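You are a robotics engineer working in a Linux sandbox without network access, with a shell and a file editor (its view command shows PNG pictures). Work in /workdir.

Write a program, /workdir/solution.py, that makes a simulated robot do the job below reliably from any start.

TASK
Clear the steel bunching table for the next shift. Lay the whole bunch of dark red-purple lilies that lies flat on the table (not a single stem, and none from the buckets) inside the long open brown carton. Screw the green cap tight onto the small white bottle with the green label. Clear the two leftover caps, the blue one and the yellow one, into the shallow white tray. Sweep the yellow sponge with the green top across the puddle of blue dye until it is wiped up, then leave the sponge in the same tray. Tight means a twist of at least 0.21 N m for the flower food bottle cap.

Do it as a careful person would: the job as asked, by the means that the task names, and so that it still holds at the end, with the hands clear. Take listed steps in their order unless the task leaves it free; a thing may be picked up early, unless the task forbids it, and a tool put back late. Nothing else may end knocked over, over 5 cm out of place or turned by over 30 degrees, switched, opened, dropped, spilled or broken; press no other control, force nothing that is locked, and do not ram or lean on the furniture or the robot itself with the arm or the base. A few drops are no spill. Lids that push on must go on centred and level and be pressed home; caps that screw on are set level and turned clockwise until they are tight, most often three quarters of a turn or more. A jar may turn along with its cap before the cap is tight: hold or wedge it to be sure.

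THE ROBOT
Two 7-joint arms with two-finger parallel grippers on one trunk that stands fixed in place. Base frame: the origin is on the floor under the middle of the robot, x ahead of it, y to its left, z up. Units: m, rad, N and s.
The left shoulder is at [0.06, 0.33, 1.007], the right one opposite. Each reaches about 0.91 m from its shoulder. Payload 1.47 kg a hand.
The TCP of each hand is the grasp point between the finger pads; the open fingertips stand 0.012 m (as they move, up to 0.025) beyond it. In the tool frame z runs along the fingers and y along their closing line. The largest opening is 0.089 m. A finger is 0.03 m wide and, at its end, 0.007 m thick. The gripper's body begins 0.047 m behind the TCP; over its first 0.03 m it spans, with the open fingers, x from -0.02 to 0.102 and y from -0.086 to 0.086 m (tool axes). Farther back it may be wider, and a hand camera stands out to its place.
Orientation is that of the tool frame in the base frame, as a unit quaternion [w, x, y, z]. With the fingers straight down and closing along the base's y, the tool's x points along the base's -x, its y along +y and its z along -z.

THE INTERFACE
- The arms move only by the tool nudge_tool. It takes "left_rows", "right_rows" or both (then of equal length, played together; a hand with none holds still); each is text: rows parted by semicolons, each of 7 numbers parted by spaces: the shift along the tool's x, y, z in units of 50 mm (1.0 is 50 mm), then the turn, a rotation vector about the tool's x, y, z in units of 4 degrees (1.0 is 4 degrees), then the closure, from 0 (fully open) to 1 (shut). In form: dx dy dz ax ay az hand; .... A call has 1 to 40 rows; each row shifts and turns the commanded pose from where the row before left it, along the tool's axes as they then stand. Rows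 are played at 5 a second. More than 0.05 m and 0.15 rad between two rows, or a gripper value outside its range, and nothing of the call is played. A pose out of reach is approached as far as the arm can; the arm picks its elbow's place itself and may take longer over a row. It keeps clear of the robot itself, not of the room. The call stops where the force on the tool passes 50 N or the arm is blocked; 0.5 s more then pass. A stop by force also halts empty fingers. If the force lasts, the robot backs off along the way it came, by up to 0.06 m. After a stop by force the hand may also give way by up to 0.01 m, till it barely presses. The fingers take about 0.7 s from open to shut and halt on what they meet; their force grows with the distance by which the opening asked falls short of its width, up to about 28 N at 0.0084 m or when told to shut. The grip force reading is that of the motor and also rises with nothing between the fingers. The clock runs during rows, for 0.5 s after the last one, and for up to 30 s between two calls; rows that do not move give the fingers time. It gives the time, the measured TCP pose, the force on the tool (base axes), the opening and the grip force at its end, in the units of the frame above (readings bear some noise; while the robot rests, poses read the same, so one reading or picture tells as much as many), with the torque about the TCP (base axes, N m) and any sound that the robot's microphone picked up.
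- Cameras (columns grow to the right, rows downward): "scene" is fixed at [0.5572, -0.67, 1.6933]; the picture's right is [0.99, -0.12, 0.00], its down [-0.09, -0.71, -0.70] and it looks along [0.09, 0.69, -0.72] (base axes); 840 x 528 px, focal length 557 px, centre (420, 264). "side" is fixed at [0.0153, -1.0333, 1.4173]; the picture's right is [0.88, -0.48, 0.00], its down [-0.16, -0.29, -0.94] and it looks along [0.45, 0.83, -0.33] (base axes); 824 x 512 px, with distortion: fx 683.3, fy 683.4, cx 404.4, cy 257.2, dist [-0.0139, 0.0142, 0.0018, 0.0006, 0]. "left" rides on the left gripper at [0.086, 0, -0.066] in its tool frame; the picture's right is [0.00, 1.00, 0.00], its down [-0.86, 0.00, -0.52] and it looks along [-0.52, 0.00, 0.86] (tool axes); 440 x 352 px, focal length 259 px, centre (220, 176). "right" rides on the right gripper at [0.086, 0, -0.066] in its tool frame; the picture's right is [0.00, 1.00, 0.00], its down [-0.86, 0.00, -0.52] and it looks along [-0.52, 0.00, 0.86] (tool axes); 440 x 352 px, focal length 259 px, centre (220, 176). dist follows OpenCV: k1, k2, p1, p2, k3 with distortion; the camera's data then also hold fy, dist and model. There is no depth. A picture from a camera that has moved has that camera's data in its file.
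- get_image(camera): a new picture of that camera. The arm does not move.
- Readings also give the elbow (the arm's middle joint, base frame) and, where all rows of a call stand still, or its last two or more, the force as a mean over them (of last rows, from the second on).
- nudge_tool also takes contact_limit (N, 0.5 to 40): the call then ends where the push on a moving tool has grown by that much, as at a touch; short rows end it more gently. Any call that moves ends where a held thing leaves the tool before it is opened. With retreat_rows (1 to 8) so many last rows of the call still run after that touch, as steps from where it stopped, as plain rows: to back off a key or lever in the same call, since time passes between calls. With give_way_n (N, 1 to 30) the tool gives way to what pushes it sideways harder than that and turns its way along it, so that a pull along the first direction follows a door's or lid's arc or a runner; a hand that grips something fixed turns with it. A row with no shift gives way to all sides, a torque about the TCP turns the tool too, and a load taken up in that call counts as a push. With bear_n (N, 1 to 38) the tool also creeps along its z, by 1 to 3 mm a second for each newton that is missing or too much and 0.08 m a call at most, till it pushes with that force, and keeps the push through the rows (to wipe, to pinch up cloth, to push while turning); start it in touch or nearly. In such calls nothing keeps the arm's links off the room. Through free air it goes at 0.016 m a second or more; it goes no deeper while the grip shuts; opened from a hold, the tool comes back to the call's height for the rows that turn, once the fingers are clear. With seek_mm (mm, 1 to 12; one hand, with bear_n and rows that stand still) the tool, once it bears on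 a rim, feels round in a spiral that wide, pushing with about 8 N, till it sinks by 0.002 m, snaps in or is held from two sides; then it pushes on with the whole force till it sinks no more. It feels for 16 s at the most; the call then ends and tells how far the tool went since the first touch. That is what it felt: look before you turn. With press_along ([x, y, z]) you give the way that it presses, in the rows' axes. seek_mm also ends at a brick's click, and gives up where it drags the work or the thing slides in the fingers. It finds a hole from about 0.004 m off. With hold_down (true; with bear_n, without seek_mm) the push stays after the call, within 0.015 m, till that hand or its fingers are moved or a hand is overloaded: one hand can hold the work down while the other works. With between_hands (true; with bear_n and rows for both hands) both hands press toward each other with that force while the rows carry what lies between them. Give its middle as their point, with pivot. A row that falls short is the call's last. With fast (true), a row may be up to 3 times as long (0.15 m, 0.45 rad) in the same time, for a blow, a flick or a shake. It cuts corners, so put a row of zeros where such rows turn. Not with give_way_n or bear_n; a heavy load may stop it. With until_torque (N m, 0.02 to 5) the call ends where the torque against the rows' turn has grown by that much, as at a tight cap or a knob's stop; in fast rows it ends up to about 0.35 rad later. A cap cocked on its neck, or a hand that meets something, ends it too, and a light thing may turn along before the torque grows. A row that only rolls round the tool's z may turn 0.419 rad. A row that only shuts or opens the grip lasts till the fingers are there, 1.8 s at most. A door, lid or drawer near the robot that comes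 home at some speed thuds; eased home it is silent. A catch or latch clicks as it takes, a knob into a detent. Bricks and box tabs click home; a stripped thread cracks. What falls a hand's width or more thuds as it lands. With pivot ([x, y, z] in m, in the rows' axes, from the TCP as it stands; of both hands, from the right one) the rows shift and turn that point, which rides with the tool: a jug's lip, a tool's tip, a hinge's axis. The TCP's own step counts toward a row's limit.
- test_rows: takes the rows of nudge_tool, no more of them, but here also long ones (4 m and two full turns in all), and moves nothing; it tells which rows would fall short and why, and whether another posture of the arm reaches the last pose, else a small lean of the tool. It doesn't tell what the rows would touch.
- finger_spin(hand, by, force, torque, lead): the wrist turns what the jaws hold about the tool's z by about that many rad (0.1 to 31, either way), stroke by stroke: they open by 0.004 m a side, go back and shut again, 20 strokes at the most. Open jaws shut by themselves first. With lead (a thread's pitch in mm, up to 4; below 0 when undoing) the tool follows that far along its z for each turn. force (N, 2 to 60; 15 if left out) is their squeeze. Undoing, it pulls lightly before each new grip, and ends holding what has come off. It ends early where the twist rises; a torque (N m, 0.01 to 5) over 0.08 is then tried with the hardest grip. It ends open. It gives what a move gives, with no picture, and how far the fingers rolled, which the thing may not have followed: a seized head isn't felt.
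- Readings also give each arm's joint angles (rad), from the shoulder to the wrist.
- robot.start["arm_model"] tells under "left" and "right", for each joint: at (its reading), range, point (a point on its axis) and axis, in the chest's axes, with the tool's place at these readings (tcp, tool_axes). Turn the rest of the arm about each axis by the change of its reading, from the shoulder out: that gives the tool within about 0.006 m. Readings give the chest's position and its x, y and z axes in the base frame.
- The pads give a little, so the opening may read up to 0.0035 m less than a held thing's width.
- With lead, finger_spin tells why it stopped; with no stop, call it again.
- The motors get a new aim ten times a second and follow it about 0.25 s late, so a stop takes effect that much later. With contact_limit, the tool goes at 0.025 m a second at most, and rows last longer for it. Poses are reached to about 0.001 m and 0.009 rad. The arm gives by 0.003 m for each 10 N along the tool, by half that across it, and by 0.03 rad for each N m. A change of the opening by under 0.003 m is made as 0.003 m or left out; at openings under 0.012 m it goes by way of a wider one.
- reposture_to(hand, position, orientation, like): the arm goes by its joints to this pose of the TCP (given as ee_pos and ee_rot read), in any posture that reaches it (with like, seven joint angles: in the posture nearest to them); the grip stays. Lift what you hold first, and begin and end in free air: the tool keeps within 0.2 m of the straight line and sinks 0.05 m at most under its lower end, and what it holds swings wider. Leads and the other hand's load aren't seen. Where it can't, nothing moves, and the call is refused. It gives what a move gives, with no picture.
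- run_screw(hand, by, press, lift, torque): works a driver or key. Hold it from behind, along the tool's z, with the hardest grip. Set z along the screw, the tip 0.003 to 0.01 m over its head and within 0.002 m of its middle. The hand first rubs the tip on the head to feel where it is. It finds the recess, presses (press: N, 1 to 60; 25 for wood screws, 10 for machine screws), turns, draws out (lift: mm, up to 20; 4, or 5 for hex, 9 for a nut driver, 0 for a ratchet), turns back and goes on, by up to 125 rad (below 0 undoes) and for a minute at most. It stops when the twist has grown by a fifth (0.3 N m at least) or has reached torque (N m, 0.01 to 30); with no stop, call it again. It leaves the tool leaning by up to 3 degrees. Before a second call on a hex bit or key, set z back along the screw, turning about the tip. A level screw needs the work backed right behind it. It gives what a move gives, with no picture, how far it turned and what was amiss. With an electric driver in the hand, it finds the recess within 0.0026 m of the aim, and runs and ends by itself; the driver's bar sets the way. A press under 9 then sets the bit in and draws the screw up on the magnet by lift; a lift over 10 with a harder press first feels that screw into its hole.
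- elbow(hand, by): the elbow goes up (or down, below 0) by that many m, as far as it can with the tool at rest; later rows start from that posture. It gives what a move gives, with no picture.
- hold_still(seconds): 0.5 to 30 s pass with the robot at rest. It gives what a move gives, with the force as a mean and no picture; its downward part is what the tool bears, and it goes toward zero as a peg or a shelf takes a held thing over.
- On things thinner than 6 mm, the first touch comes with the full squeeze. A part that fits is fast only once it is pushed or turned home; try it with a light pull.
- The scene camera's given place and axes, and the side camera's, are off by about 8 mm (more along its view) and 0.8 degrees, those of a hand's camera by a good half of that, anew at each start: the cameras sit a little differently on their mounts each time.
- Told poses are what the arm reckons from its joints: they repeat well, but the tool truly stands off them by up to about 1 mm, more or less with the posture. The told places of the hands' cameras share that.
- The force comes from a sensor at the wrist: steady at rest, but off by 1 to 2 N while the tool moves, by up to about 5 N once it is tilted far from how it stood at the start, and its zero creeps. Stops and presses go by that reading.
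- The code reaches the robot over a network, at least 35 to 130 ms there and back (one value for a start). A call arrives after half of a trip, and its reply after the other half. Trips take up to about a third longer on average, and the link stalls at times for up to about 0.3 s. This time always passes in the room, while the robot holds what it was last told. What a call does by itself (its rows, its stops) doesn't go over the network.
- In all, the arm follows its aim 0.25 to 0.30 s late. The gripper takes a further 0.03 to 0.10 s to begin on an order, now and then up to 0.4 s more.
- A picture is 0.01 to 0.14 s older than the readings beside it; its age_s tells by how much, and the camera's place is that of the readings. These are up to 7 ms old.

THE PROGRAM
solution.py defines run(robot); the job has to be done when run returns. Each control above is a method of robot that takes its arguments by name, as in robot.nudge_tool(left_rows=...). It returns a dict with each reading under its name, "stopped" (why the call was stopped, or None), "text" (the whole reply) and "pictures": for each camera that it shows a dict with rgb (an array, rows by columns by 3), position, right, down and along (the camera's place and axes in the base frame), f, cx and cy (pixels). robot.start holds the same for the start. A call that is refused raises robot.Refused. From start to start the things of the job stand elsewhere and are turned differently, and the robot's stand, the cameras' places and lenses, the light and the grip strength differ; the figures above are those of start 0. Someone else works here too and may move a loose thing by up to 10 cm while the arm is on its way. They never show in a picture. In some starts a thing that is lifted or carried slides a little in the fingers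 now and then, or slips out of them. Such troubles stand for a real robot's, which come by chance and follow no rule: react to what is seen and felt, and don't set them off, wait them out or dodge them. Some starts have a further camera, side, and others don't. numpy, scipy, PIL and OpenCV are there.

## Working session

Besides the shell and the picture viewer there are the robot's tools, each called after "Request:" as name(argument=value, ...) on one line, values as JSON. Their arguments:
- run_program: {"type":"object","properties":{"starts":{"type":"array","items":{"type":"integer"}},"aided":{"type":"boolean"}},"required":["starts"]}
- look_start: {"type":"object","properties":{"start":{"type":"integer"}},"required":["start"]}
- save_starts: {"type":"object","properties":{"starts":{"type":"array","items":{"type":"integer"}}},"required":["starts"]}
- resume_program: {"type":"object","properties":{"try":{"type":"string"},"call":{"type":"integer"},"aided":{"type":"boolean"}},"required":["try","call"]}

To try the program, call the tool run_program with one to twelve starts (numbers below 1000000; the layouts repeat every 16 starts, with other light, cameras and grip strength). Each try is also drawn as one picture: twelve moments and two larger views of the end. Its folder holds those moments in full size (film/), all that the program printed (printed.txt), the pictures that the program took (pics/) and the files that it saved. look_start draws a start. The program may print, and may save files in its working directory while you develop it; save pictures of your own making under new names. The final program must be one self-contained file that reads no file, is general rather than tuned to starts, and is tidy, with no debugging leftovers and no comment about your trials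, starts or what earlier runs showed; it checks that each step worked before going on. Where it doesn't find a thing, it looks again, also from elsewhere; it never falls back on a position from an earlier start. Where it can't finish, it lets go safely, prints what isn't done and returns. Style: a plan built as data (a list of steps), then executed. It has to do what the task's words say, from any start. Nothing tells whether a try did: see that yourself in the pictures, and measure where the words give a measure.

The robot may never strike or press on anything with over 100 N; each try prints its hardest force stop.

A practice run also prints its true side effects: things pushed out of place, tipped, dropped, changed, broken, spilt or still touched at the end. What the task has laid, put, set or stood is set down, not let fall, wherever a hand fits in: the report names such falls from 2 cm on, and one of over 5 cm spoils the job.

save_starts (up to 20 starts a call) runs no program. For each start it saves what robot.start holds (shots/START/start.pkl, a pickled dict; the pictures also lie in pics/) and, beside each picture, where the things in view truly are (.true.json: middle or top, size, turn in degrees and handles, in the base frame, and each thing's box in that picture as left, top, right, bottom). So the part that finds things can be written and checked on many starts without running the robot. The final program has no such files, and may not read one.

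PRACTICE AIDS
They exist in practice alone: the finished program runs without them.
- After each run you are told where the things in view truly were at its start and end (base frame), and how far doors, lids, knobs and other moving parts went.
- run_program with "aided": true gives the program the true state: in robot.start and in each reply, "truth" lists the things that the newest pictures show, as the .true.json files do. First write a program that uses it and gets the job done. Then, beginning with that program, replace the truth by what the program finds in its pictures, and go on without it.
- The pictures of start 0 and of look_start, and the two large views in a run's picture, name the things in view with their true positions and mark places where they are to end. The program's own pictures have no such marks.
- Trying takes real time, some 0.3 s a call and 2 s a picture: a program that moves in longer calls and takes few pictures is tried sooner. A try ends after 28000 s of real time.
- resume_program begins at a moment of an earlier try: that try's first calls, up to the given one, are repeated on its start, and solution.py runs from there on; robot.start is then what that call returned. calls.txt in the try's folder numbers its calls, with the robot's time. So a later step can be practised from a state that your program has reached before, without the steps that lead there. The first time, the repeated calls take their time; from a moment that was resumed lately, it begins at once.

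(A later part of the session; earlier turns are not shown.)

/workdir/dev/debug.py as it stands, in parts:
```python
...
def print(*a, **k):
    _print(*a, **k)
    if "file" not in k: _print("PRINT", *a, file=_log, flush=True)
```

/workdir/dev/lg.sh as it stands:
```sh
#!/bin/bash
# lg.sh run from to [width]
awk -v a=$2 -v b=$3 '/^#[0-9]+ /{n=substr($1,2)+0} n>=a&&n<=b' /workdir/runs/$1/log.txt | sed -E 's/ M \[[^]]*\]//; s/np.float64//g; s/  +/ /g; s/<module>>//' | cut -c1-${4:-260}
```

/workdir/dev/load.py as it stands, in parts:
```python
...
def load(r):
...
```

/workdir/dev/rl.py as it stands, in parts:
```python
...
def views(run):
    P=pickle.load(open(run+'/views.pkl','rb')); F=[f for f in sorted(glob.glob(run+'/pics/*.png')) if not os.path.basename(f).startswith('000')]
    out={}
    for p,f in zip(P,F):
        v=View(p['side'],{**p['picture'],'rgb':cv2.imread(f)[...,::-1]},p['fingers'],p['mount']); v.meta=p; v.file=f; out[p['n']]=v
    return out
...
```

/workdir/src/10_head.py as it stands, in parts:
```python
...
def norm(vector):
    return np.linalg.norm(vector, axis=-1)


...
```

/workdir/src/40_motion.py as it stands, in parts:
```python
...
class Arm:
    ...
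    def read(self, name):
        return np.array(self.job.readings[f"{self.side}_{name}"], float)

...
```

```bash
cd /workdir && cat > dev/tr.py <<'EOF'
"""true movements per run: python3 dev/tr.py 011"""
import sys,glob,pickle,numpy as np
for r in sorted(glob.glob('/workdir/runs/'+sys.argv[1]+'*'),key=lambda s:(s[14:17],int(s.split('start')[1]))):
    seen={}; out=[]
    for p in pickle.load(open(r+'/views.pkl','rb')):
        for t in p['truth'] or []:
            if 'centre' not in t: continue
            n=t['name']; c=np.array(t['centre'])
            if n in seen and np.linalg.norm(c-seen[n])>.006 and (len(sys.argv)>2 or np.linalg.norm(c-seen[n])<.15): out.append(f"#{p['n']} {n[:4]}{n[-3:]} {(c-seen[n]).round(3).tolist()} t{t.get('tilt')}")
            seen[n]=c
    print(r[14:],' | '.join(out))
EOF
python3 dev/tr.py 01
```

```text
010_start0 #103 flowcap [0.035, -0.026, -0.032] t0 | #221 sponnge [0.001, 0.001, 0.011] tNone
010_start4 #70 openton [-0.026, 0.007, 0.0] t0 | #104 alstnch [0.031, 0.001, -0.001] t38 | #104 openton [0.03, 0.0, 0.0] t0 | #128 flowcap [0.04, -0.019, -0.033] t0 | #144 flowtle [-0.035, -0.03, 0.0] t0 | #144 flowcap [-0.036, -0.03, 0.001] t0 | #161 flowtle [0.034, 0.026, 0.0] t0 | #161 flowcap [0.035, 0.026, -0.003] t0 | #299 sponnge [0.001, 0.003, 0.012] tNone
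010_start11 #67 openton [-0.026, 0.008, 0.0] t0 | #99 alstnch [0.03, 0.0, 0.0] t45 | #99 openton [0.026, -0.001, 0.0] t0 | #124 flowcap [0.044, 0.01, -0.032] t0 | #142 flowtle [-0.039, -0.009, 0.0] t0 | #142 flowcap [-0.039, -0.009, 0.001] t0 | #164 flowtle [0.037, 0.009, 0.0] t0 | #164 flowcap [0.037, 0.009, -0.003] t0 | #281 sponnge [0.001, 0.001, 0.012] tNone
010_start12 #101 flowcap [0.036, -0.026, -0.032] t0 | #218 sponnge [0.0, 0.002, 0.012] tNone
011_start1 #93 flowcap [0.043, 0.01, -0.033] t0 | #215 sponnge [0.001, 0.001, 0.012] tNone
011_start2 #53 openton [-0.027, 0.007, 0.0] t0 | #86 alstnch [0.033, 0.001, 0.0] t45 | #86 openton [0.03, 0.0, 0.0] t0 | #110 flowcap [0.04, 0.016, -0.033] t0 | #223 sponnge [0.001, 0.0, 0.012] tNone
011_start3 #101 flowcap [0.043, 0.012, -0.032] t0 | #199 sponnge [0.002, 0.001, 0.012] tNone | #208 sponnge [-0.002, -0.142, -0.008] tNone
011_start5 #99 flowcap [0.036, -0.026, -0.033] t0 | #226 sponnge [0.001, 0.0, 0.012] tNone
011_start6 #86 flowcap [0.034, -0.027, -0.032] t0 | #196 sponnge [0.002, 0.001, 0.012] tNone | #211 sponnge [0.042, -0.141, -0.008] tNone
011_start7 #94 flowcap [0.037, -0.027, -0.032] t0 | #194 sponnge [0.002, -0.001, 0.011] tNone
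011_start8 #95 flowcap [0.042, 0.016, -0.032] t0 | #131 flowcap [0.005, 0.003, -0.003] t0 | #204 sponnge [0.001, 0.002, 0.013] tNone
011_start9 #90 flowcap [0.036, -0.026, -0.032] t0 | #197 sponnge [0.0, 0.001, 0.013] tNone
011_start10 #96 flowcap [0.041, 0.016, -0.032] t0 | #200 sponnge [0.003, 0.0, 0.012] tNone
011_start13 #96 flowcap [0.037, -0.024, -0.032] t0 | #190 sponnge [0.002, -0.001, 0.012] tNone
011_start14 #92 flowcap [0.037, -0.024, -0.033] t0 | #196 sponnge [0.001, 0.001, 0.012] tNone
011_start15 #58 openton [-0.025, 0.007, 0.0] t0 | #91 alstnch [0.032, 0.001, 0.0] t45 | #91 openton [0.029, 0.001, 0.0] t0 | #113 flowcap [0.042, 0.012, -0.032] t0 | #149 flowcap [0.005, 0.003, -0.003] t0 | #222 sponnge [0.002, -0.001, 0.012] tNone
```

```bash
cd /workdir && for r in runs/01[01]_*; do python3 - $r <<'EOF'
import sys,re
L=open(sys.argv[1]+'/log.txt').read().split('\n')
def p(l): return [float(x) for x in re.search(r' p \[(.*?)\]',l).group(1).split()]
i=[k for k,l in enumerate(L) if 'seat_cap>lower' in l]
top=p(L[i[0]-1]); end=p(L[i[-1]])
roll=re.findall(r"'fingers rolled': ([\d.]+)",'\n'.join(L))
cal=[l for l in L if 'calibrate' in l][0]
import numpy as np
print(sys.argv[1][5:],L[i[0]].split()[3],'tilt %.0f'%np.degrees(np.hypot(*end[4:])),'sank %.3f'%(top[2]-.012-end[2]),'STOP' in L[i[-1]],roll,re.findall(r'float64\((.{6})',cal), 'strokes',sum('bear_n' in l for l in L),'rep',sum("'like'" in l for l in L))
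EOF
done; dev/lg.sh 011_start1 131 150 200 | sed -E 's/ q \[.*//' ; grep -n "bluecap\|buffcap" runs/011_start[15]/log.txt | cut -c1-200
```

```text
010_start0 left tilt 20 sank 0.010 True ['4.346'] ['0.8579', '0.2162'] strokes 1 rep 1
010_start11 right tilt 20 sank 0.009 True ['4.328'] ['0.8589', '0.1910'] strokes 1 rep 3
010_start12 left tilt 20 sank 0.010 True ['4.485'] ['0.8596', '0.1674'] strokes 1 rep 1
010_start4 left tilt 45 sank 0.001 True ['4.346'] ['0.8582', '0.2604'] strokes 1 rep 1
011_start1 right tilt 20 sank 0.010 True ['4.59'] ['0.8585', '0.1807'] strokes 1 rep 0
011_start10 right tilt 20 sank 0.009 True ['4.625'] ['0.8571', '0.1788'] strokes 1 rep 0
011_start13 left tilt 20 sank 0.001 True ['4.59'] ['0.8590', '0.2480'] strokes 1 rep 0
011_start14 left tilt 20 sank 0.009 True ['4.59'] ['0.8581', '0.2836'] strokes 1 rep 0
011_start15 right tilt 20 sank 0.009 True ['4.573'] ['0.8585', '0.1263'] strokes 1 rep 0
011_start2 right tilt 20 sank 0.001 True ['4.451'] ['0.8577', '0.2320'] strokes 1 rep 0
011_start3 right tilt 20 sank 0.009 True ['4.59'] ['0.8597', '0.1550'] strokes 1 rep 0
011_start5 left tilt 20 sank 0.009 True ['4.573'] ['0.8592', '0.1225'] strokes 1 rep 0
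011_start6 left tilt 19 sank 0.009 True ['4.573'] ['0.8583', '0.1516'] strokes 1 rep 0
011_start7 left tilt 15 sank 0.010 True ['4.59'] ['0.8591', '0.1768'] strokes 1 rep 0
011_start8 right tilt 20 sank 0.009 True ['4.59'] ['0.8584', '0.1177'] strokes 1 rep 0
011_start9 left tilt 20 sank 0.000 True ['4.433'] ['0.8561', '0.2312'] strokes 1 rep 0
#131 t280.9 take>park>go>move left n8 p [0.4 0.449 1.218 0.002 0.662 0.001] sl0.254 F [-0.2, -0.4, 0.0] w 0.0888 0.0
#132 t284.5 take_cap>take>go>move right n14 p [ 0.538 -0.12 1.078 0.366 0.526 0.172] sl0.242 F [0.1, -0.3, 0.3] w 0.0595 0.1
#133 t287.8 take_cap>take>go>move right n13 p [0.665 0.186 0.95 0.706 0.395 0.337] sl0.031 F [-0.1, 0.1, 0.0] w 0.0595 0.1
#134 LOOK right | flowket [0.8, 0.471, 1.01] -90.0 
 saw | blue cap [0.6703 0.1891] 0
#135 t291.0 clear_cap>take_cap>take right n3 {'contact_limit': 3} p [0.666 0.186 0.891 0.704 0.405 0.341] sl0.041 F [0.2, -0.1, 0.4] w 0.0595 0.1
#136 t292.2 clear_cap>take_cap>take>grip right n2 p [0.666 0.186 0.89 0.704 0.403 0.342] sl0.040 F [0.1, -0.1, 0.1] w 0.0371 18.8
#137 t293.2 clear_cap>take_cap>take>move right n2 p [0.666 0.184 0.904 0.704 0.403 0.342] sl0.040 F [0.1, -0.5, 0.5] w 0.0371 18.8
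#138 t296.7 clear_cap>put_in_tray>go>move right n12 p [0.621 0.01 0.912 0.732 0.439 0.373] sl0.184 F [0.3, -0.5, 0.3] w 0.0323 0.0
PRINT To put the blue cap in the tray: the right hand did not get there: stopped in row 12 (right hand): the held thing left the tool; the commanded pose is now the measured one
#139 t297.9 free_hands>free_hand>let_go>grip right n2 p [0.621 0.01 0.912 0.732 0.439 0.373] sl0.184 F [0.2, -0.4, 0.4] w 0.0576 0.1
#140 t299.1 free_hands>free_hand>park>go right n1 {'hand': 'right', 'by': 0.2} p [0.621 0.01 0.912 0.732 0.439 0.374] sl0.184 F [0.2, -0.4, 0.2] w 0.0576 0.1
#141 t301.9 free_hand>park>go>move right n11 p [ 0.509 -0.22 1.064 0.365 0.551 0.186] sl0.305 F [0.4, -0.2, 0.3] w 0.0576 0.0
#142 t304.7 free_hand>park>go>move right n11 p [ 0.401 -0.45 1.218 0.002 0.666 0.001] sl0.253 F [0.5, 0.0, 0.0] w 0.0576 0.0
#143 t305.7 free_hands>free_hand>let_go>grip left n2 p [0.4 0.449 1.217 0.004 0.66 0.003] sl0.253 F [0.2, -0.6, 0.0] w 0.0888 0.1
#144 t306.9 free_hands>free_hand>let_go>grip right n2 p [ 0.401 -0.45 1.218 0.002 0.664 -0.001] sl0.253 F [0.5, 0.0, 0.0] w 0.0824 0.2
#145 t309.4 locate>look_from>go>move left n9 p [0.464 0.211 1.217 0.006 0.658 0.006] sl0.227 F [-0.2, -0.4, -0.1] w 0.0888 0.1
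#146 t311.6 locate>look_from>go>move left n8 p [ 0.52 0. 1.22 0. 0.668 -0.002] sl0.116 F [-0.1, -0.7, -0.2] w 0.0888 0.1
#147 LOOK left | bluecap [0.633, 0.032, 0.868] -96.0 
 saw | yellow cap [0.6705 0.0896] 0 | bottle [ 0.6712 -0.1632] 0 | blue cap [0.6332 0.0317] 0
#148 t314.0 clear_cap>take_cap>take>park>go left n1 {'hand': 'left', 'by': 0.2} p [ 0.519 0. 1.22 -0.002 0.671 -0.003] sl0.117 F [-0.4, -0.5, -0.2] w 0.0888 0.0
#149 t316.6 take>park>go>move left n9 p [ 0.457 0.238 1.218 -0.004 0.662 -0.003] sl0.237 F [-0.1, -0.4, 0.0] w 0.0888 0.0
#150 t318.8 take>park>go>move left n8 p [ 0.399 0.449 1.218 0.002 0.664 -0.001] sl0.253 F [-0.3, -0.5, 0.1] w 0.0888 0.1
runs/011_start1/log.txt:10:#9 LOOK right | alstnch [0.549, 0.423, 0.9] -88.0 6 | openton [0.85, -0.05, 0.922] -90.0  | flowtle [0.672, -0.165, 0.944] 165.0  | bluecap [0.67, 0.19, 0.868] -90.0  | orna
runs/011_start1/log.txt:191:#147 LOOK left | bluecap [0.633, 0.032, 0.868] -96.0 
runs/011_start1/log.txt:214:#168 LOOK left | bluecap [0.647, -0.341, 0.872] -140.0 
runs/011_start1/log.txt:246:#195 LOOK left | buffcap [0.646, -0.275, 0.872] -124.0 
runs/011_start5/log.txt:11:#10 LOOK right | alstnch [0.549, 0.423, 0.9] -88.0 6 | openton [0.85, -0.05, 0.922] -90.0  | flowtle [0.636, -0.095, 0.944] 13.0  | bluecap [0.67, 0.19, 0.868] -90.0  | orna
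runs/011_start5/log.txt:198:#155 LOOK left | bluecap [0.645, -0.277, 0.872] -116.0 
runs/011_start5/log.txt:224:#175 LOOK left | buffcap [0.56, -0.027, 0.868] -38.0 
runs/011_start5/log.txt:250:#199 LOOK left | buffcap [0.648, -0.344, 0.872] -89.0 
```

```bash
cd /workdir && for r in 010_start4 011_start13 011_start2 011_start9 011_start1; do echo $r; grep -n "flowcap\|cap_in_hand\|seat_cap>lo\|seat_cap>let\|saw | bottle [^|]*$" runs/$r/log.txt | sed -E 's/ q \[.*//; s/np.float64//; s/\| (alst|open|blue|orna|buff|spon|flowket)[^|]*//g; s/  +/ /g' | cut -c1-200 | sed -n 2,12p; done
```

```text
010_start4
151:#115 LOOK left | flowcap [0.639, -0.015, 1.059] -36.0 1
152: saw | bottle [ 0.68 -0.0353] 0
153: cap_in_hand -> [ 0.6399 -0.0151 1.0647] 0.0s
155:#117 t227.7 seat_cap>lower left n1 {'contact_limit': 3.5} p [ 0.673 -0.028 1.061 -0.542 0.682 -0.398] sl0.137 F [-0.4, 0.4, 0.6] M [0.0, 0.03, -0.04] w 0.0372 16.7
156:#118 t229.7 seat_cap>lower left n13 {'contact_limit': 2} p [ 0.673 -0.029 1.056 -0.544 0.679 -0.398] sl0.138 F [-0.3, 0.0, 0.4] M [0.04, 0.02, 0.01] w 0.0372 16.7
157:#119 t230.9 seat_cap>let_go>grip left n2 p [ 0.673 -0.029 1.058 -0.544 0.679 -0.398] sl0.138 F [-0.2, 0.1, 0.2] M [0.0, 0.01, 0.0] w 0.0577 0.0
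166:#128 LOOK right | flowtle [0.679, -0.034, 0.944] -75.0 | flowcap [0.679, -0.034, 1.026] -36.0 
171: saw | bottle [ 0.6803 -0.0348] 0
177: saw | bottle [ 0.6803 -0.0347] 0
180: saw | bottle [ 0.6804 -0.0348] 0
188:#144 LOOK right | flowtle [0.644, -0.064, 0.944] -76.0 | flowcap [0.643, -0.064, 1.027] -37.0 
011_start13
66: saw | bottle [ 0.6335 -0.0675] 0
115:#84 LOOK left | flowcap [0.597, -0.043, 1.058] -69.0 
116: saw | bottle [ 0.6345 -0.0673] 0
117: cap_in_hand -> [ 0.5973 -0.0436 1.0653] 0.0s
119:#86 t173.7 seat_cap>lower left n1 {'contact_limit': 3.5} p [ 0.632 -0.064 1.063 -0.6 0.285 -0.195] sl0.049 F [0.3, -0.1, -0.2] M [-0.01, 0.04, 0.02] w 0.0374 16.9
120:#87 t175.7 seat_cap>lower left n13 {'contact_limit': 2} p [ 0.632 -0.064 1.059 -0.608 0.281 -0.198] sl0.050 F [-0.3, -0.2, 1.0] M [0.02, 0.0, 0.03] w 0.0374 16.6
121:#88 t176.8 seat_cap>let_go>grip left n2 p [ 0.632 -0.064 1.059 -0.608 0.281 -0.198] sl0.050 F [-0.1, -0.3, 0.2] M [0.03, 0.0, 0.03] w 0.0577 0.0
129:#96 LOOK right | flowcap [0.634, -0.067, 1.026] -69.0 
134: saw | bottle [ 0.6349 -0.0673] 0
141: saw | bottle [ 0.6347 -0.0673] 0
144: saw | bottle [ 0.6348 -0.0672] 0
011_start2
136:#102 LOOK right | flowcap [0.63, -0.14, 1.059] -38.0 
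137: saw | bottle [ 0.6688 -0.1243] 0
138: cap_in_hand -> [ 0.6276 -0.1405 1.0644] 0.0s
140:#104 t215.8 seat_cap>lower right n1 {'contact_limit': 3.5} p [ 0.666 -0.126 1.061 0.322 0.334 0.103] sl0.100 F [-0.1, 0.1, 0.0] M [-0.02, 0.0, 0.0] w 0.0373 17.0
141:#105 t217.6 seat_cap>lower right n14 {'contact_limit': 2} p [ 0.666 -0.126 1.055 0.322 0.332 0.103] sl0.102 F [-0.4, 0.0, 0.5] M [0.0, 0.03, 0.0] w 0.0373 16.9
142:#106 t219.0 seat_cap>let_go>grip right n2 p [ 0.666 -0.126 1.055 0.322 0.332 0.103] sl0.102 F [-0.1, -0.1, 0.7] M [0.0, 0.04, 0.02] w 0.0578 0.1
146:#110 LOOK right | flowcap [0.67, -0.124, 1.026] -36.0 
151: saw | bottle [ 0.67 -0.124] 0
159: saw | bottle [ 0.6699 -0.1241] 0
162: saw | bottle [ 0.6699 -0.1241] 0
167:#125 LOOK right | flowtle [0.671, -0.124, 0.944] 18.0 | flowcap [0.671, -0.124, 1.027] -36.0 
011_start9
56: saw | bottle [ 0.6393 -0.0938] 0
107:#78 LOOK left | flowcap [0.604, -0.067, 1.058] -82.0 
108: saw | bottle [ 0.641 -0.094] 0
109: cap_in_hand -> [ 0.6042 -0.0675 1.0614] 0.0s
111:#80 t160.8 seat_cap>lower left n1 {'contact_limit': 3.5} p [ 0.639 -0.092 1.062 -0.632 0.28 -0.21 ] sl0.031 F [0.0, -0.3, 0.3] M [0.03, 0.02, 0.01] w 0.0372 18.7
112:#81 t162.9 seat_cap>lower left n14 {'contact_limit': 2} p [ 0.639 -0.091 1.056 -0.632 0.278 -0.209] sl0.033 F [-0.1, 0.1, -0.2] M [-0.05, 0.02, 0.0] w 0.0372 19.5
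113:#82 t164.3 seat_cap>let_go>grip left n2 p [ 0.639 -0.091 1.056 -0.632 0.278 -0.209] sl0.033 F [0.2, -0.2, 0.0] M [0.0, 0.02, 0.01] w 0.0577 0.0
121:#90 LOOK right | flowcap [0.64, -0.093, 1.026] -82.0 
126: saw | bottle [ 0.6405 -0.0934] 0
133: saw | bottle [ 0.6404 -0.0934] 0
136: saw | bottle [ 0.6406 -0.0934] 0
011_start1
63: saw | bottle [ 0.6718 -0.1658] 0
117:#86 LOOK right | flowcap [0.629, -0.176, 1.059] -118.0 1 
118: saw | bottle [ 0.6718 -0.1655] 0
119: cap_in_hand -> [ 0.6288 -0.1769 1.0653] 0.0s
121:#88 t182.5 seat_cap>lower right n1 {'contact_limit': 3.5} p [ 0.667 -0.168 1.062 0.255 0.336 0.082] sl0.108 F [0.2, -0.3, 0.3] M [0.03, 0.06, 0.02] w 0.0371 17.1
122:#89 t186.0 seat_cap>lower right n14 {'contact_limit': 2} p [ 0.668 -0.166 1.048 0.263 0.335 0.087] sl0.114 F [0.0, -0.8, 0.6] M [0.13, 0.03, 0.04] w 0.0371 17.0
123:#90 t187.2 seat_cap>let_go>grip right n2 p [ 0.668 -0.166 1.048 0.263 0.335 0.087] sl0.114 F [0.1, -0.5, 0.4] M [0.08, 0.04, 0.03] w 0.0576 0.2
126:#93 LOOK right | flowtle [0.672, -0.166, 0.944] 164.0 | flowcap [0.672, -0.166, 1.026] -118.0 
131: saw | bottle [ 0.6723 -0.1659] 0
140: saw | bottle [ 0.6723 -0.1658] 0
143: saw | bottle [ 0.6723 -0.1658] 0
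```

Request:
run_program(starts=[16,17,18,19,20,21,22,23,24,25,26,27], aided=true)

```text
start 16: the program ran to its end; ended at 473 s after 224 calls; force stops 0; side effects: none; picture: runs/012_start16/film.png
truly, at the start (base frame, m): alstroemeria bunch middle [0.549, 0.473, 0.9], turned -88.0 degrees; open bouquet carton middle [0.85, 0.0, 0.922], turned -90.0 degrees; flower food bottle middle [0.634, -0.089, 0.944], turned -45.0 degrees; blue dye bottle cap middle [0.67, 0.24, 0.868], turned -90.0 degrees; ornament tray middle [0.58, -0.26, 0.877], turned 0.0 degrees; buffer bottle cap middle [0.67, 0.14, 0.868], turned -90.0 degrees; sponge middle [0.517, -0.089, 0.876]
truly, at the end (base frame, m): alstroemeria bunch middle [0.857, 0.04, 0.904], turned -103.0 degrees; open bouquet carton middle [0.85, 0.0, 0.922], turned -90.0 degrees; flower food bottle middle [0.633, -0.089, 0.944], turned -42.0 degrees; blue dye bottle cap middle [0.644, -0.224, 0.872], turned -123.0 degrees; ornament tray middle [0.58, -0.26, 0.877], turned 0.0 degrees; buffer bottle cap middle [0.644, -0.291, 0.872], turned -144.0 degrees; sponge middle [0.547, -0.258, 0.88]; daisy bunch middle [0.72, -0.449, 1.137], turned 135.0 degrees; chrysanthemum bunch middle [0.721, 0.442, 1.137], turned -135.0 degrees; chrysanthemum bunch middle [0.721, 0.601, 1.137], turned 135.0 degrees; daisy bunch middle [0.72, -0.609, 1.137], turned -135.0 degrees
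All done.

start 17: the program ran to its end; ended at 456 s after 210 calls; force stops 0; side effects: none; picture: runs/012_start17/film.png
truly, at the start (base frame, m): alstroemeria bunch middle [0.549, 0.423, 0.9], turned -88.0 degrees; open bouquet carton middle [0.85, -0.05, 0.922], turned -90.0 degrees; flower food bottle middle [0.672, -0.165, 0.944], turned 165.0 degrees; blue dye bottle cap middle [0.67, 0.19, 0.868], turned -90.0 degrees; ornament tray middle [0.58, -0.31, 0.877], turned 0.0 degrees; buffer bottle cap middle [0.67, 0.09, 0.868], turned -90.0 degrees; sponge middle [0.528, -0.156, 0.876]
truly, at the end (base frame, m): alstroemeria bunch middle [0.849, -0.007, 0.906], turned -101.0 degrees; open bouquet carton middle [0.85, -0.05, 0.922], turned -90.0 degrees; flower food bottle middle [0.672, -0.167, 0.944], turned 165.0 degrees; blue dye bottle cap middle [0.645, -0.344, 0.872], turned -143.0 degrees; ornament tray middle [0.58, -0.31, 0.877], turned 0.0 degrees; buffer bottle cap middle [0.644, -0.275, 0.872], turned -134.0 degrees; sponge middle [0.548, -0.309, 0.88]; daisy bunch middle [0.72, -0.499, 1.137], turned 135.0 degrees; chrysanthemum bunch middle [0.721, 0.392, 1.137], turned -135.0 degrees; chrysanthemum bunch middle [0.721, 0.551, 1.137], turned 135.0 degrees; flower food bottle cap middle [0.672, -0.167, 1.024], turned -20.0 degrees
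All done.

start 18: the program ran to its end; ended at 511 s after 234 calls; force stops 0; side effects: none; picture: runs/012_start18/film.png
truly, at the start (base frame, m): alstroemeria bunch middle [0.599, 0.423, 0.9], turned -88.0 degrees; open bouquet carton middle [0.9, -0.05, 0.922], turned -90.0 degrees; flower food bottle middle [0.67, -0.124, 0.944], turned 18.0 degrees; blue dye bottle cap middle [0.72, 0.19, 0.868], turned -90.0 degrees; ornament tray middle [0.63, -0.31, 0.877], turned 0.0 degrees; buffer bottle cap middle [0.72, 0.09, 0.868], turned -90.0 degrees; sponge middle [0.544, -0.081, 0.876]
truly, at the end (base frame, m): alstroemeria bunch middle [0.896, 0.008, 0.904], turned -99.0 degrees; open bouquet carton middle [0.903, -0.042, 0.922], turned -89.0 degrees; flower food bottle middle [0.67, -0.123, 0.944], turned 19.0 degrees; blue dye bottle cap middle [0.695, -0.342, 0.872], turned -140.0 degrees; ornament tray middle [0.63, -0.31, 0.877], turned 0.0 degrees; buffer bottle cap middle [0.695, -0.275, 0.872], turned -122.0 degrees; sponge middle [0.608, -0.308, 0.88]; daisy bunch middle [0.77, -0.499, 1.137], turned 135.0 degrees; chrysanthemum bunch middle [0.771, 0.392, 1.137], turned -135.0 degrees; chrysanthemum bunch middle [0.771, 0.551, 1.137], turned 135.0 degrees
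All done.

start 19: the program ran to its end; ended at 438 s after 203 calls; force stops 0; side effects: none; picture: runs/012_start19/film.png
truly, at the start (base frame, m): alstroemeria bunch middle [0.549, 0.423, 0.9], turned -88.0 degrees; open bouquet carton middle [0.85, -0.05, 0.922], turned -90.0 degrees; flower food bottle middle [0.68, -0.156, 0.944], turned 15.0 degrees; blue dye bottle cap middle [0.67, 0.19, 0.868], turned -90.0 degrees; ornament tray middle [0.58, -0.31, 0.877], turned 0.0 degrees; buffer bottle cap middle [0.67, 0.09, 0.868], turned -90.0 degrees; sponge middle [0.546, -0.165, 0.876]
truly, at the end (base frame, m): alstroemeria bunch middle [0.849, -0.006, 0.906], turned -101.0 degrees; open bouquet carton middle [0.85, -0.05, 0.922], turned -90.0 degrees; flower food bottle middle [0.679, -0.155, 0.944], turned 17.0 degrees; blue dye bottle cap middle [0.644, -0.341, 0.872], turned -143.0 degrees; ornament tray middle [0.58, -0.31, 0.877], turned 0.0 degrees; buffer bottle cap middle [0.644, -0.275, 0.872], turned -119.0 degrees; sponge middle [0.547, -0.309, 0.88]; daisy bunch middle [0.72, -0.499, 1.137], turned 135.0 degrees; chrysanthemum bunch middle [0.721, 0.392, 1.137], turned -135.0 degrees; chrysanthemum bunch middle [0.721, 0.551, 1.137], turned 135.0 degrees; daisy bunch middle [0.72, -0.659, 1.137], turned -135.0 degrees; flower food bottle cap middle [0.679, -0.155, 1.024], turned -21.0 degrees
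All done.

start 20: the program ran to its end; ended at 604 s after 282 calls; force stops 0; side effects: none; picture: runs/012_start20/film.png
truly, at the start (base frame, m): alstroemeria bunch middle [0.599, 0.473, 0.9], turned -88.0 degrees; open bouquet carton middle [0.9, 0.0, 0.922], turned -90.0 degrees; flower food bottle middle [0.678, -0.034, 0.944], turned -75.0 degrees; blue dye bottle cap middle [0.72, 0.24, 0.868], turned -90.0 degrees; ornament tray middle [0.63, -0.26, 0.877], turned 0.0 degrees; buffer bottle cap middle [0.72, 0.14, 0.868], turned -90.0 degrees; sponge middle [0.577, -0.017, 0.876]
truly, at the end (base frame, m): alstroemeria bunch middle [0.904, 0.056, 0.904], turned -101.0 degrees; open bouquet carton middle [0.903, 0.007, 0.922], turned -90.0 degrees; flower food bottle middle [0.677, -0.036, 0.944], turned -76.0 degrees; blue dye bottle cap middle [0.694, -0.223, 0.872], turned -94.0 degrees; ornament tray middle [0.63, -0.26, 0.877], turned 0.0 degrees; buffer bottle cap middle [0.694, -0.293, 0.872], turned -142.0 degrees; sponge middle [0.609, -0.273, 0.88]; chrysanthemum bunch middle [0.771, 0.442, 1.137], turned -135.0 degrees; daisy bunch middle [0.77, -0.449, 1.137], turned 135.0 degrees; chrysanthemum bunch middle [0.771, 0.601, 1.137], turned 135.0 degrees; daisy bunch middle [0.77, -0.609, 1.137], turned -135.0 degrees
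To set the green cap on the bottle: the green cap does not sit level in the fingers
All done.

start 21: the program ran to its end; ended at 461 s after 211 calls; force stops 0; side effects: none; picture: runs/012_start21/film.png
truly, at the start (base frame, m): alstroemeria bunch middle [0.549, 0.423, 0.9], turned -88.0 degrees; open bouquet carton middle [0.85, -0.05, 0.922], turned -90.0 degrees; flower food bottle middle [0.636, -0.095, 0.944], turned 13.0 degrees; blue dye bottle cap middle [0.67, 0.19, 0.868], turned -90.0 degrees; ornament tray middle [0.58, -0.31, 0.877], turned 0.0 degrees; buffer bottle cap middle [0.67, 0.09, 0.868], turned -90.0 degrees; sponge middle [0.507, -0.069, 0.876]
truly, at the end (base frame, m): alstroemeria bunch middle [0.85, -0.004, 0.907], turned -101.0 degrees; open bouquet carton middle [0.85, -0.05, 0.922], turned -90.0 degrees; flower food bottle middle [0.635, -0.095, 0.944], turned 18.0 degrees; blue dye bottle cap middle [0.646, -0.343, 0.872], turned -142.0 degrees; ornament tray middle [0.58, -0.31, 0.877], turned 0.0 degrees; buffer bottle cap middle [0.646, -0.274, 0.872], turned -124.0 degrees; sponge middle [0.558, -0.308, 0.88]; daisy bunch middle [0.72, -0.499, 1.137], turned 135.0 degrees; chrysanthemum bunch middle [0.721, 0.392, 1.137], turned -135.0 degrees; chrysanthemum bunch middle [0.721, 0.551, 1.137], turned 135.0 degrees; daisy bunch middle [0.72, -0.659, 1.137], turned -135.0 degrees
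All done.

start 22: the program ran to its end; ended at 511 s after 231 calls; force stops 0; side effects: none; picture: runs/012_start22/film.png
truly, at the start (base frame, m): alstroemeria bunch middle [0.549, 0.423, 0.9], turned -88.0 degrees; open bouquet carton middle [0.85, -0.05, 0.922], turned -90.0 degrees; flower food bottle middle [0.609, -0.099, 0.944], turned 83.0 degrees; blue dye bottle cap middle [0.67, 0.19, 0.868], turned -90.0 degrees; ornament tray middle [0.589, -0.252, 0.877], turned 1.0 degrees; buffer bottle cap middle [0.67, 0.09, 0.868], turned -90.0 degrees; sponge middle [0.52, -0.11, 0.876]
truly, at the end (base frame, m): alstroemeria bunch middle [0.85, -0.003, 0.907], turned -101.0 degrees; open bouquet carton middle [0.85, -0.05, 0.922], turned -90.0 degrees; flower food bottle middle [0.609, -0.098, 0.944], turned 78.0 degrees; blue dye bottle cap middle [0.649, -0.215, 0.872], turned -119.0 degrees; ornament tray middle [0.589, -0.252, 0.877], turned 1.0 degrees; buffer bottle cap middle [0.652, -0.28, 0.872], turned -144.0 degrees; sponge middle [0.555, -0.249, 0.88]; daisy bunch middle [0.72, -0.499, 1.137], turned 135.0 degrees; chrysanthemum bunch middle [0.721, 0.392, 1.137], turned -135.0 degrees; chrysanthemum bunch middle [0.721, 0.551, 1.137], turned 135.0 degrees; daisy bunch middle [0.72, -0.659, 1.137], turned -135.0 degrees
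All done.

start 23: the program ran to its end; ended at 430 s after 204 calls; force stops 0; side effects: none; picture: runs/012_start23/film.png
truly, at the start (base frame, m): alstroemeria bunch middle [0.549, 0.473, 0.9], turned -88.0 degrees; open bouquet carton middle [0.85, 0.0, 0.922], turned -90.0 degrees; flower food bottle middle [0.626, -0.059, 0.944], turned -6.0 degrees; blue dye bottle cap middle [0.67, 0.24, 0.868], turned -90.0 degrees; ornament tray middle [0.566, -0.241, 0.877], turned -1.0 degrees; buffer bottle cap middle [0.67, 0.14, 0.868], turned -90.0 degrees; sponge middle [0.51, -0.067, 0.876]
truly, at the end (base frame, m): alstroemeria bunch middle [0.857, 0.04, 0.904], turned -103.0 degrees; open bouquet carton middle [0.85, 0.0, 0.922], turned -90.0 degrees; flower food bottle middle [0.626, -0.058, 0.944], turned -9.0 degrees; blue dye bottle cap middle [0.632, -0.273, 0.872], turned -117.0 degrees; ornament tray middle [0.566, -0.241, 0.877], turned -1.0 degrees; buffer bottle cap middle [0.631, -0.204, 0.872], turned -55.0 degrees; sponge middle [0.542, -0.236, 0.88]; chrysanthemum bunch middle [0.721, 0.442, 1.137], turned -135.0 degrees; daisy bunch middle [0.72, -0.449, 1.137], turned 135.0 degrees; chrysanthemum bunch middle [0.721, 0.601, 1.137], turned 135.0 degrees; daisy bunch middle [0.72, -0.609, 1.137], turned -135.0 degrees
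All done.

start 24: the program ran to its end; ended at 449 s after 218 calls; force stops 0; side effects: none; picture: runs/012_start24/film.png
truly, at the start (base frame, m): alstroemeria bunch middle [0.549, 0.423, 0.9], turned -88.0 degrees; open bouquet carton middle [0.85, -0.05, 0.922], turned -90.0 degrees; flower food bottle middle [0.679, -0.132, 0.944], turned -87.0 degrees; blue dye bottle cap middle [0.67, 0.19, 0.868], turned -90.0 degrees; ornament tray middle [0.58, -0.31, 0.877], turned 0.0 degrees; buffer bottle cap middle [0.67, 0.09, 0.868], turned -90.0 degrees; sponge middle [0.507, -0.136, 0.876]; chrysanthemum bunch middle [0.72, 0.392, 1.137], turned -135.0 degrees
truly, at the end (base frame, m): alstroemeria bunch middle [0.849, -0.008, 0.906], turned -101.0 degrees; open bouquet carton middle [0.85, -0.05, 0.922], turned -90.0 degrees; flower food bottle middle [0.678, -0.13, 0.944], turned -91.0 degrees; blue dye bottle cap middle [0.644, -0.341, 0.872], turned -141.0 degrees; ornament tray middle [0.58, -0.31, 0.877], turned 0.0 degrees; buffer bottle cap middle [0.644, -0.275, 0.872], turned -134.0 degrees; sponge middle [0.549, -0.309, 0.88]; chrysanthemum bunch middle [0.72, 0.392, 1.137], turned -135.0 degrees; daisy bunch middle [0.72, -0.499, 1.137], turned 135.0 degrees; chrysanthemum bunch middle [0.72, 0.551, 1.137], turned 135.0 degrees; daisy bunch middle [0.72, -0.658, 1.137], turned -135.0 degrees
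All done.

start 25: the program ran to its end; ended at 477 s after 218 calls; force stops 0; side effects: none; picture: runs/012_start25/film.png
truly, at the start (base frame, m): alstroemeria bunch middle [0.549, 0.423, 0.9], turned -88.0 degrees; open bouquet carton middle [0.85, -0.05, 0.922], turned -90.0 degrees; flower food bottle middle [0.64, -0.093, 0.944], turned -84.0 degrees; blue dye bottle cap middle [0.67, 0.19, 0.868], turned -90.0 degrees; ornament tray middle [0.58, -0.31, 0.877], turned 0.0 degrees; buffer bottle cap middle [0.67, 0.09, 0.868], turned -90.0 degrees; sponge middle [0.527, -0.132, 0.876]
truly, at the end (base frame, m): alstroemeria bunch middle [0.85, -0.005, 0.906], turned -101.0 degrees; open bouquet carton middle [0.85, -0.05, 0.922], turned -90.0 degrees; flower food bottle middle [0.64, -0.089, 0.944], turned -89.0 degrees; blue dye bottle cap middle [0.643, -0.342, 0.872], turned -141.0 degrees; ornament tray middle [0.58, -0.31, 0.877], turned 0.0 degrees; buffer bottle cap middle [0.643, -0.275, 0.872], turned -124.0 degrees; sponge middle [0.546, -0.31, 0.88]; daisy bunch middle [0.72, -0.499, 1.137], turned 135.0 degrees; chrysanthemum bunch middle [0.721, 0.392, 1.137], turned -135.0 degrees; chrysanthemum bunch middle [0.721, 0.551, 1.137], turned 135.0 degrees; daisy bunch middle [0.72, -0.659, 1.137], turned -135.0 degrees
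All done.

start 26: the program ran to its end; ended at 442 s after 214 calls; force stops 0; side effects: none; picture: runs/012_start26/film.png
truly, at the start (base frame, m): alstroemeria bunch middle [0.549, 0.473, 0.9], turned -88.0 degrees; open bouquet carton middle [0.85, 0.0, 0.922], turned -90.0 degrees; flower food bottle middle [0.628, -0.115, 0.944], turned -85.0 degrees; blue dye bottle cap middle [0.67, 0.24, 0.868], turned -90.0 degrees; ornament tray middle [0.58, -0.26, 0.877], turned 0.0 degrees; buffer bottle cap middle [0.67, 0.14, 0.868], turned -90.0 degrees; sponge middle [0.502, -0.057, 0.876]
truly, at the end (base frame, m): alstroemeria bunch middle [0.86, 0.036, 0.904], turned -94.0 degrees; open bouquet carton middle [0.85, 0.0, 0.922], turned -90.0 degrees; flower food bottle middle [0.629, -0.117, 0.944], turned -84.0 degrees; blue dye bottle cap middle [0.646, -0.292, 0.872], turned -148.0 degrees; ornament tray middle [0.58, -0.26, 0.877], turned 0.0 degrees; buffer bottle cap middle [0.645, -0.225, 0.872], turned -87.0 degrees; sponge middle [0.546, -0.258, 0.88]; daisy bunch middle [0.72, -0.449, 1.137], turned 135.0 degrees; chrysanthemum bunch middle [0.721, 0.442, 1.137], turned -135.0 degrees; chrysanthemum bunch middle [0.721, 0.601, 1.137], turned 135.0 degrees; daisy bunch middle [0.72, -0.609, 1.137], turned -135.0 degrees; flower food bottle cap middle [0.629, -0.117, 1.024], turned -17.0 degrees
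All done.

start 27: the program ran to its end; ended at 1075 s after 499 calls; force stops 0; side effects: vase food tipped; spilled 135 ml or g; vase food was pushed out of place; trim tray was pushed out of place; something was spilt; picture: runs/012_start27/film.png
truly, at the start (base frame, m): alstroemeria bunch middle [0.599, 0.373, 0.9], turned -88.0 degrees; open bouquet carton middle [0.9, -0.1, 0.922], turned -90.0 degrees; flower food bottle middle [0.731, -0.189, 0.944], turned -9.0 degrees; blue dye bottle cap middle [0.72, 0.14, 0.868], turned -90.0 degrees; ornament tray middle [0.63, -0.36, 0.877], turned 0.0 degrees; buffer bottle cap middle [0.72, 0.04, 0.868], turned -90.0 degrees; sponge middle [0.537, -0.105, 0.876]
truly, at the end (base frame, m): alstroemeria bunch middle [0.924, -0.051, 0.904], turned -97.0 degrees; open bouquet carton middle [0.904, -0.096, 0.922], turned -90.0 degrees; flower food bottle middle [0.603, -0.454, 0.034], turned 126.0 degrees; blue dye bottle cap middle [0.681, -0.405, 0.872], turned -134.0 degrees; ornament tray middle [0.62, -0.461, 0.877], turned 17.0 degrees; buffer bottle cap middle [0.69, -0.471, 0.872], turned -126.0 degrees; sponge middle [0.6, -0.437, 0.88]; chrysanthemum bunch middle [0.771, 0.501, 1.137], turned 135.0 degrees; daisy bunch middle [0.77, -0.549, 1.137], turned 135.0 degrees; chrysanthemum bunch middle [0.771, 0.342, 1.137], turned -135.0 degrees
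To lay the lilies in the carton: the bunch met something on the way down
To set the green cap on the bottle: the bottle is not to be seen
To set the green cap on the bottle: the bottle is not to be seen
To set the green cap on the bottle: the bottle is not to be seen
To put the blue cap in the tray: the blue cap met something on the way down
To put the blue cap in the tray: the blue cap met something on the way down
Not done: set the green cap on the bottle; screw the green cap tight
```

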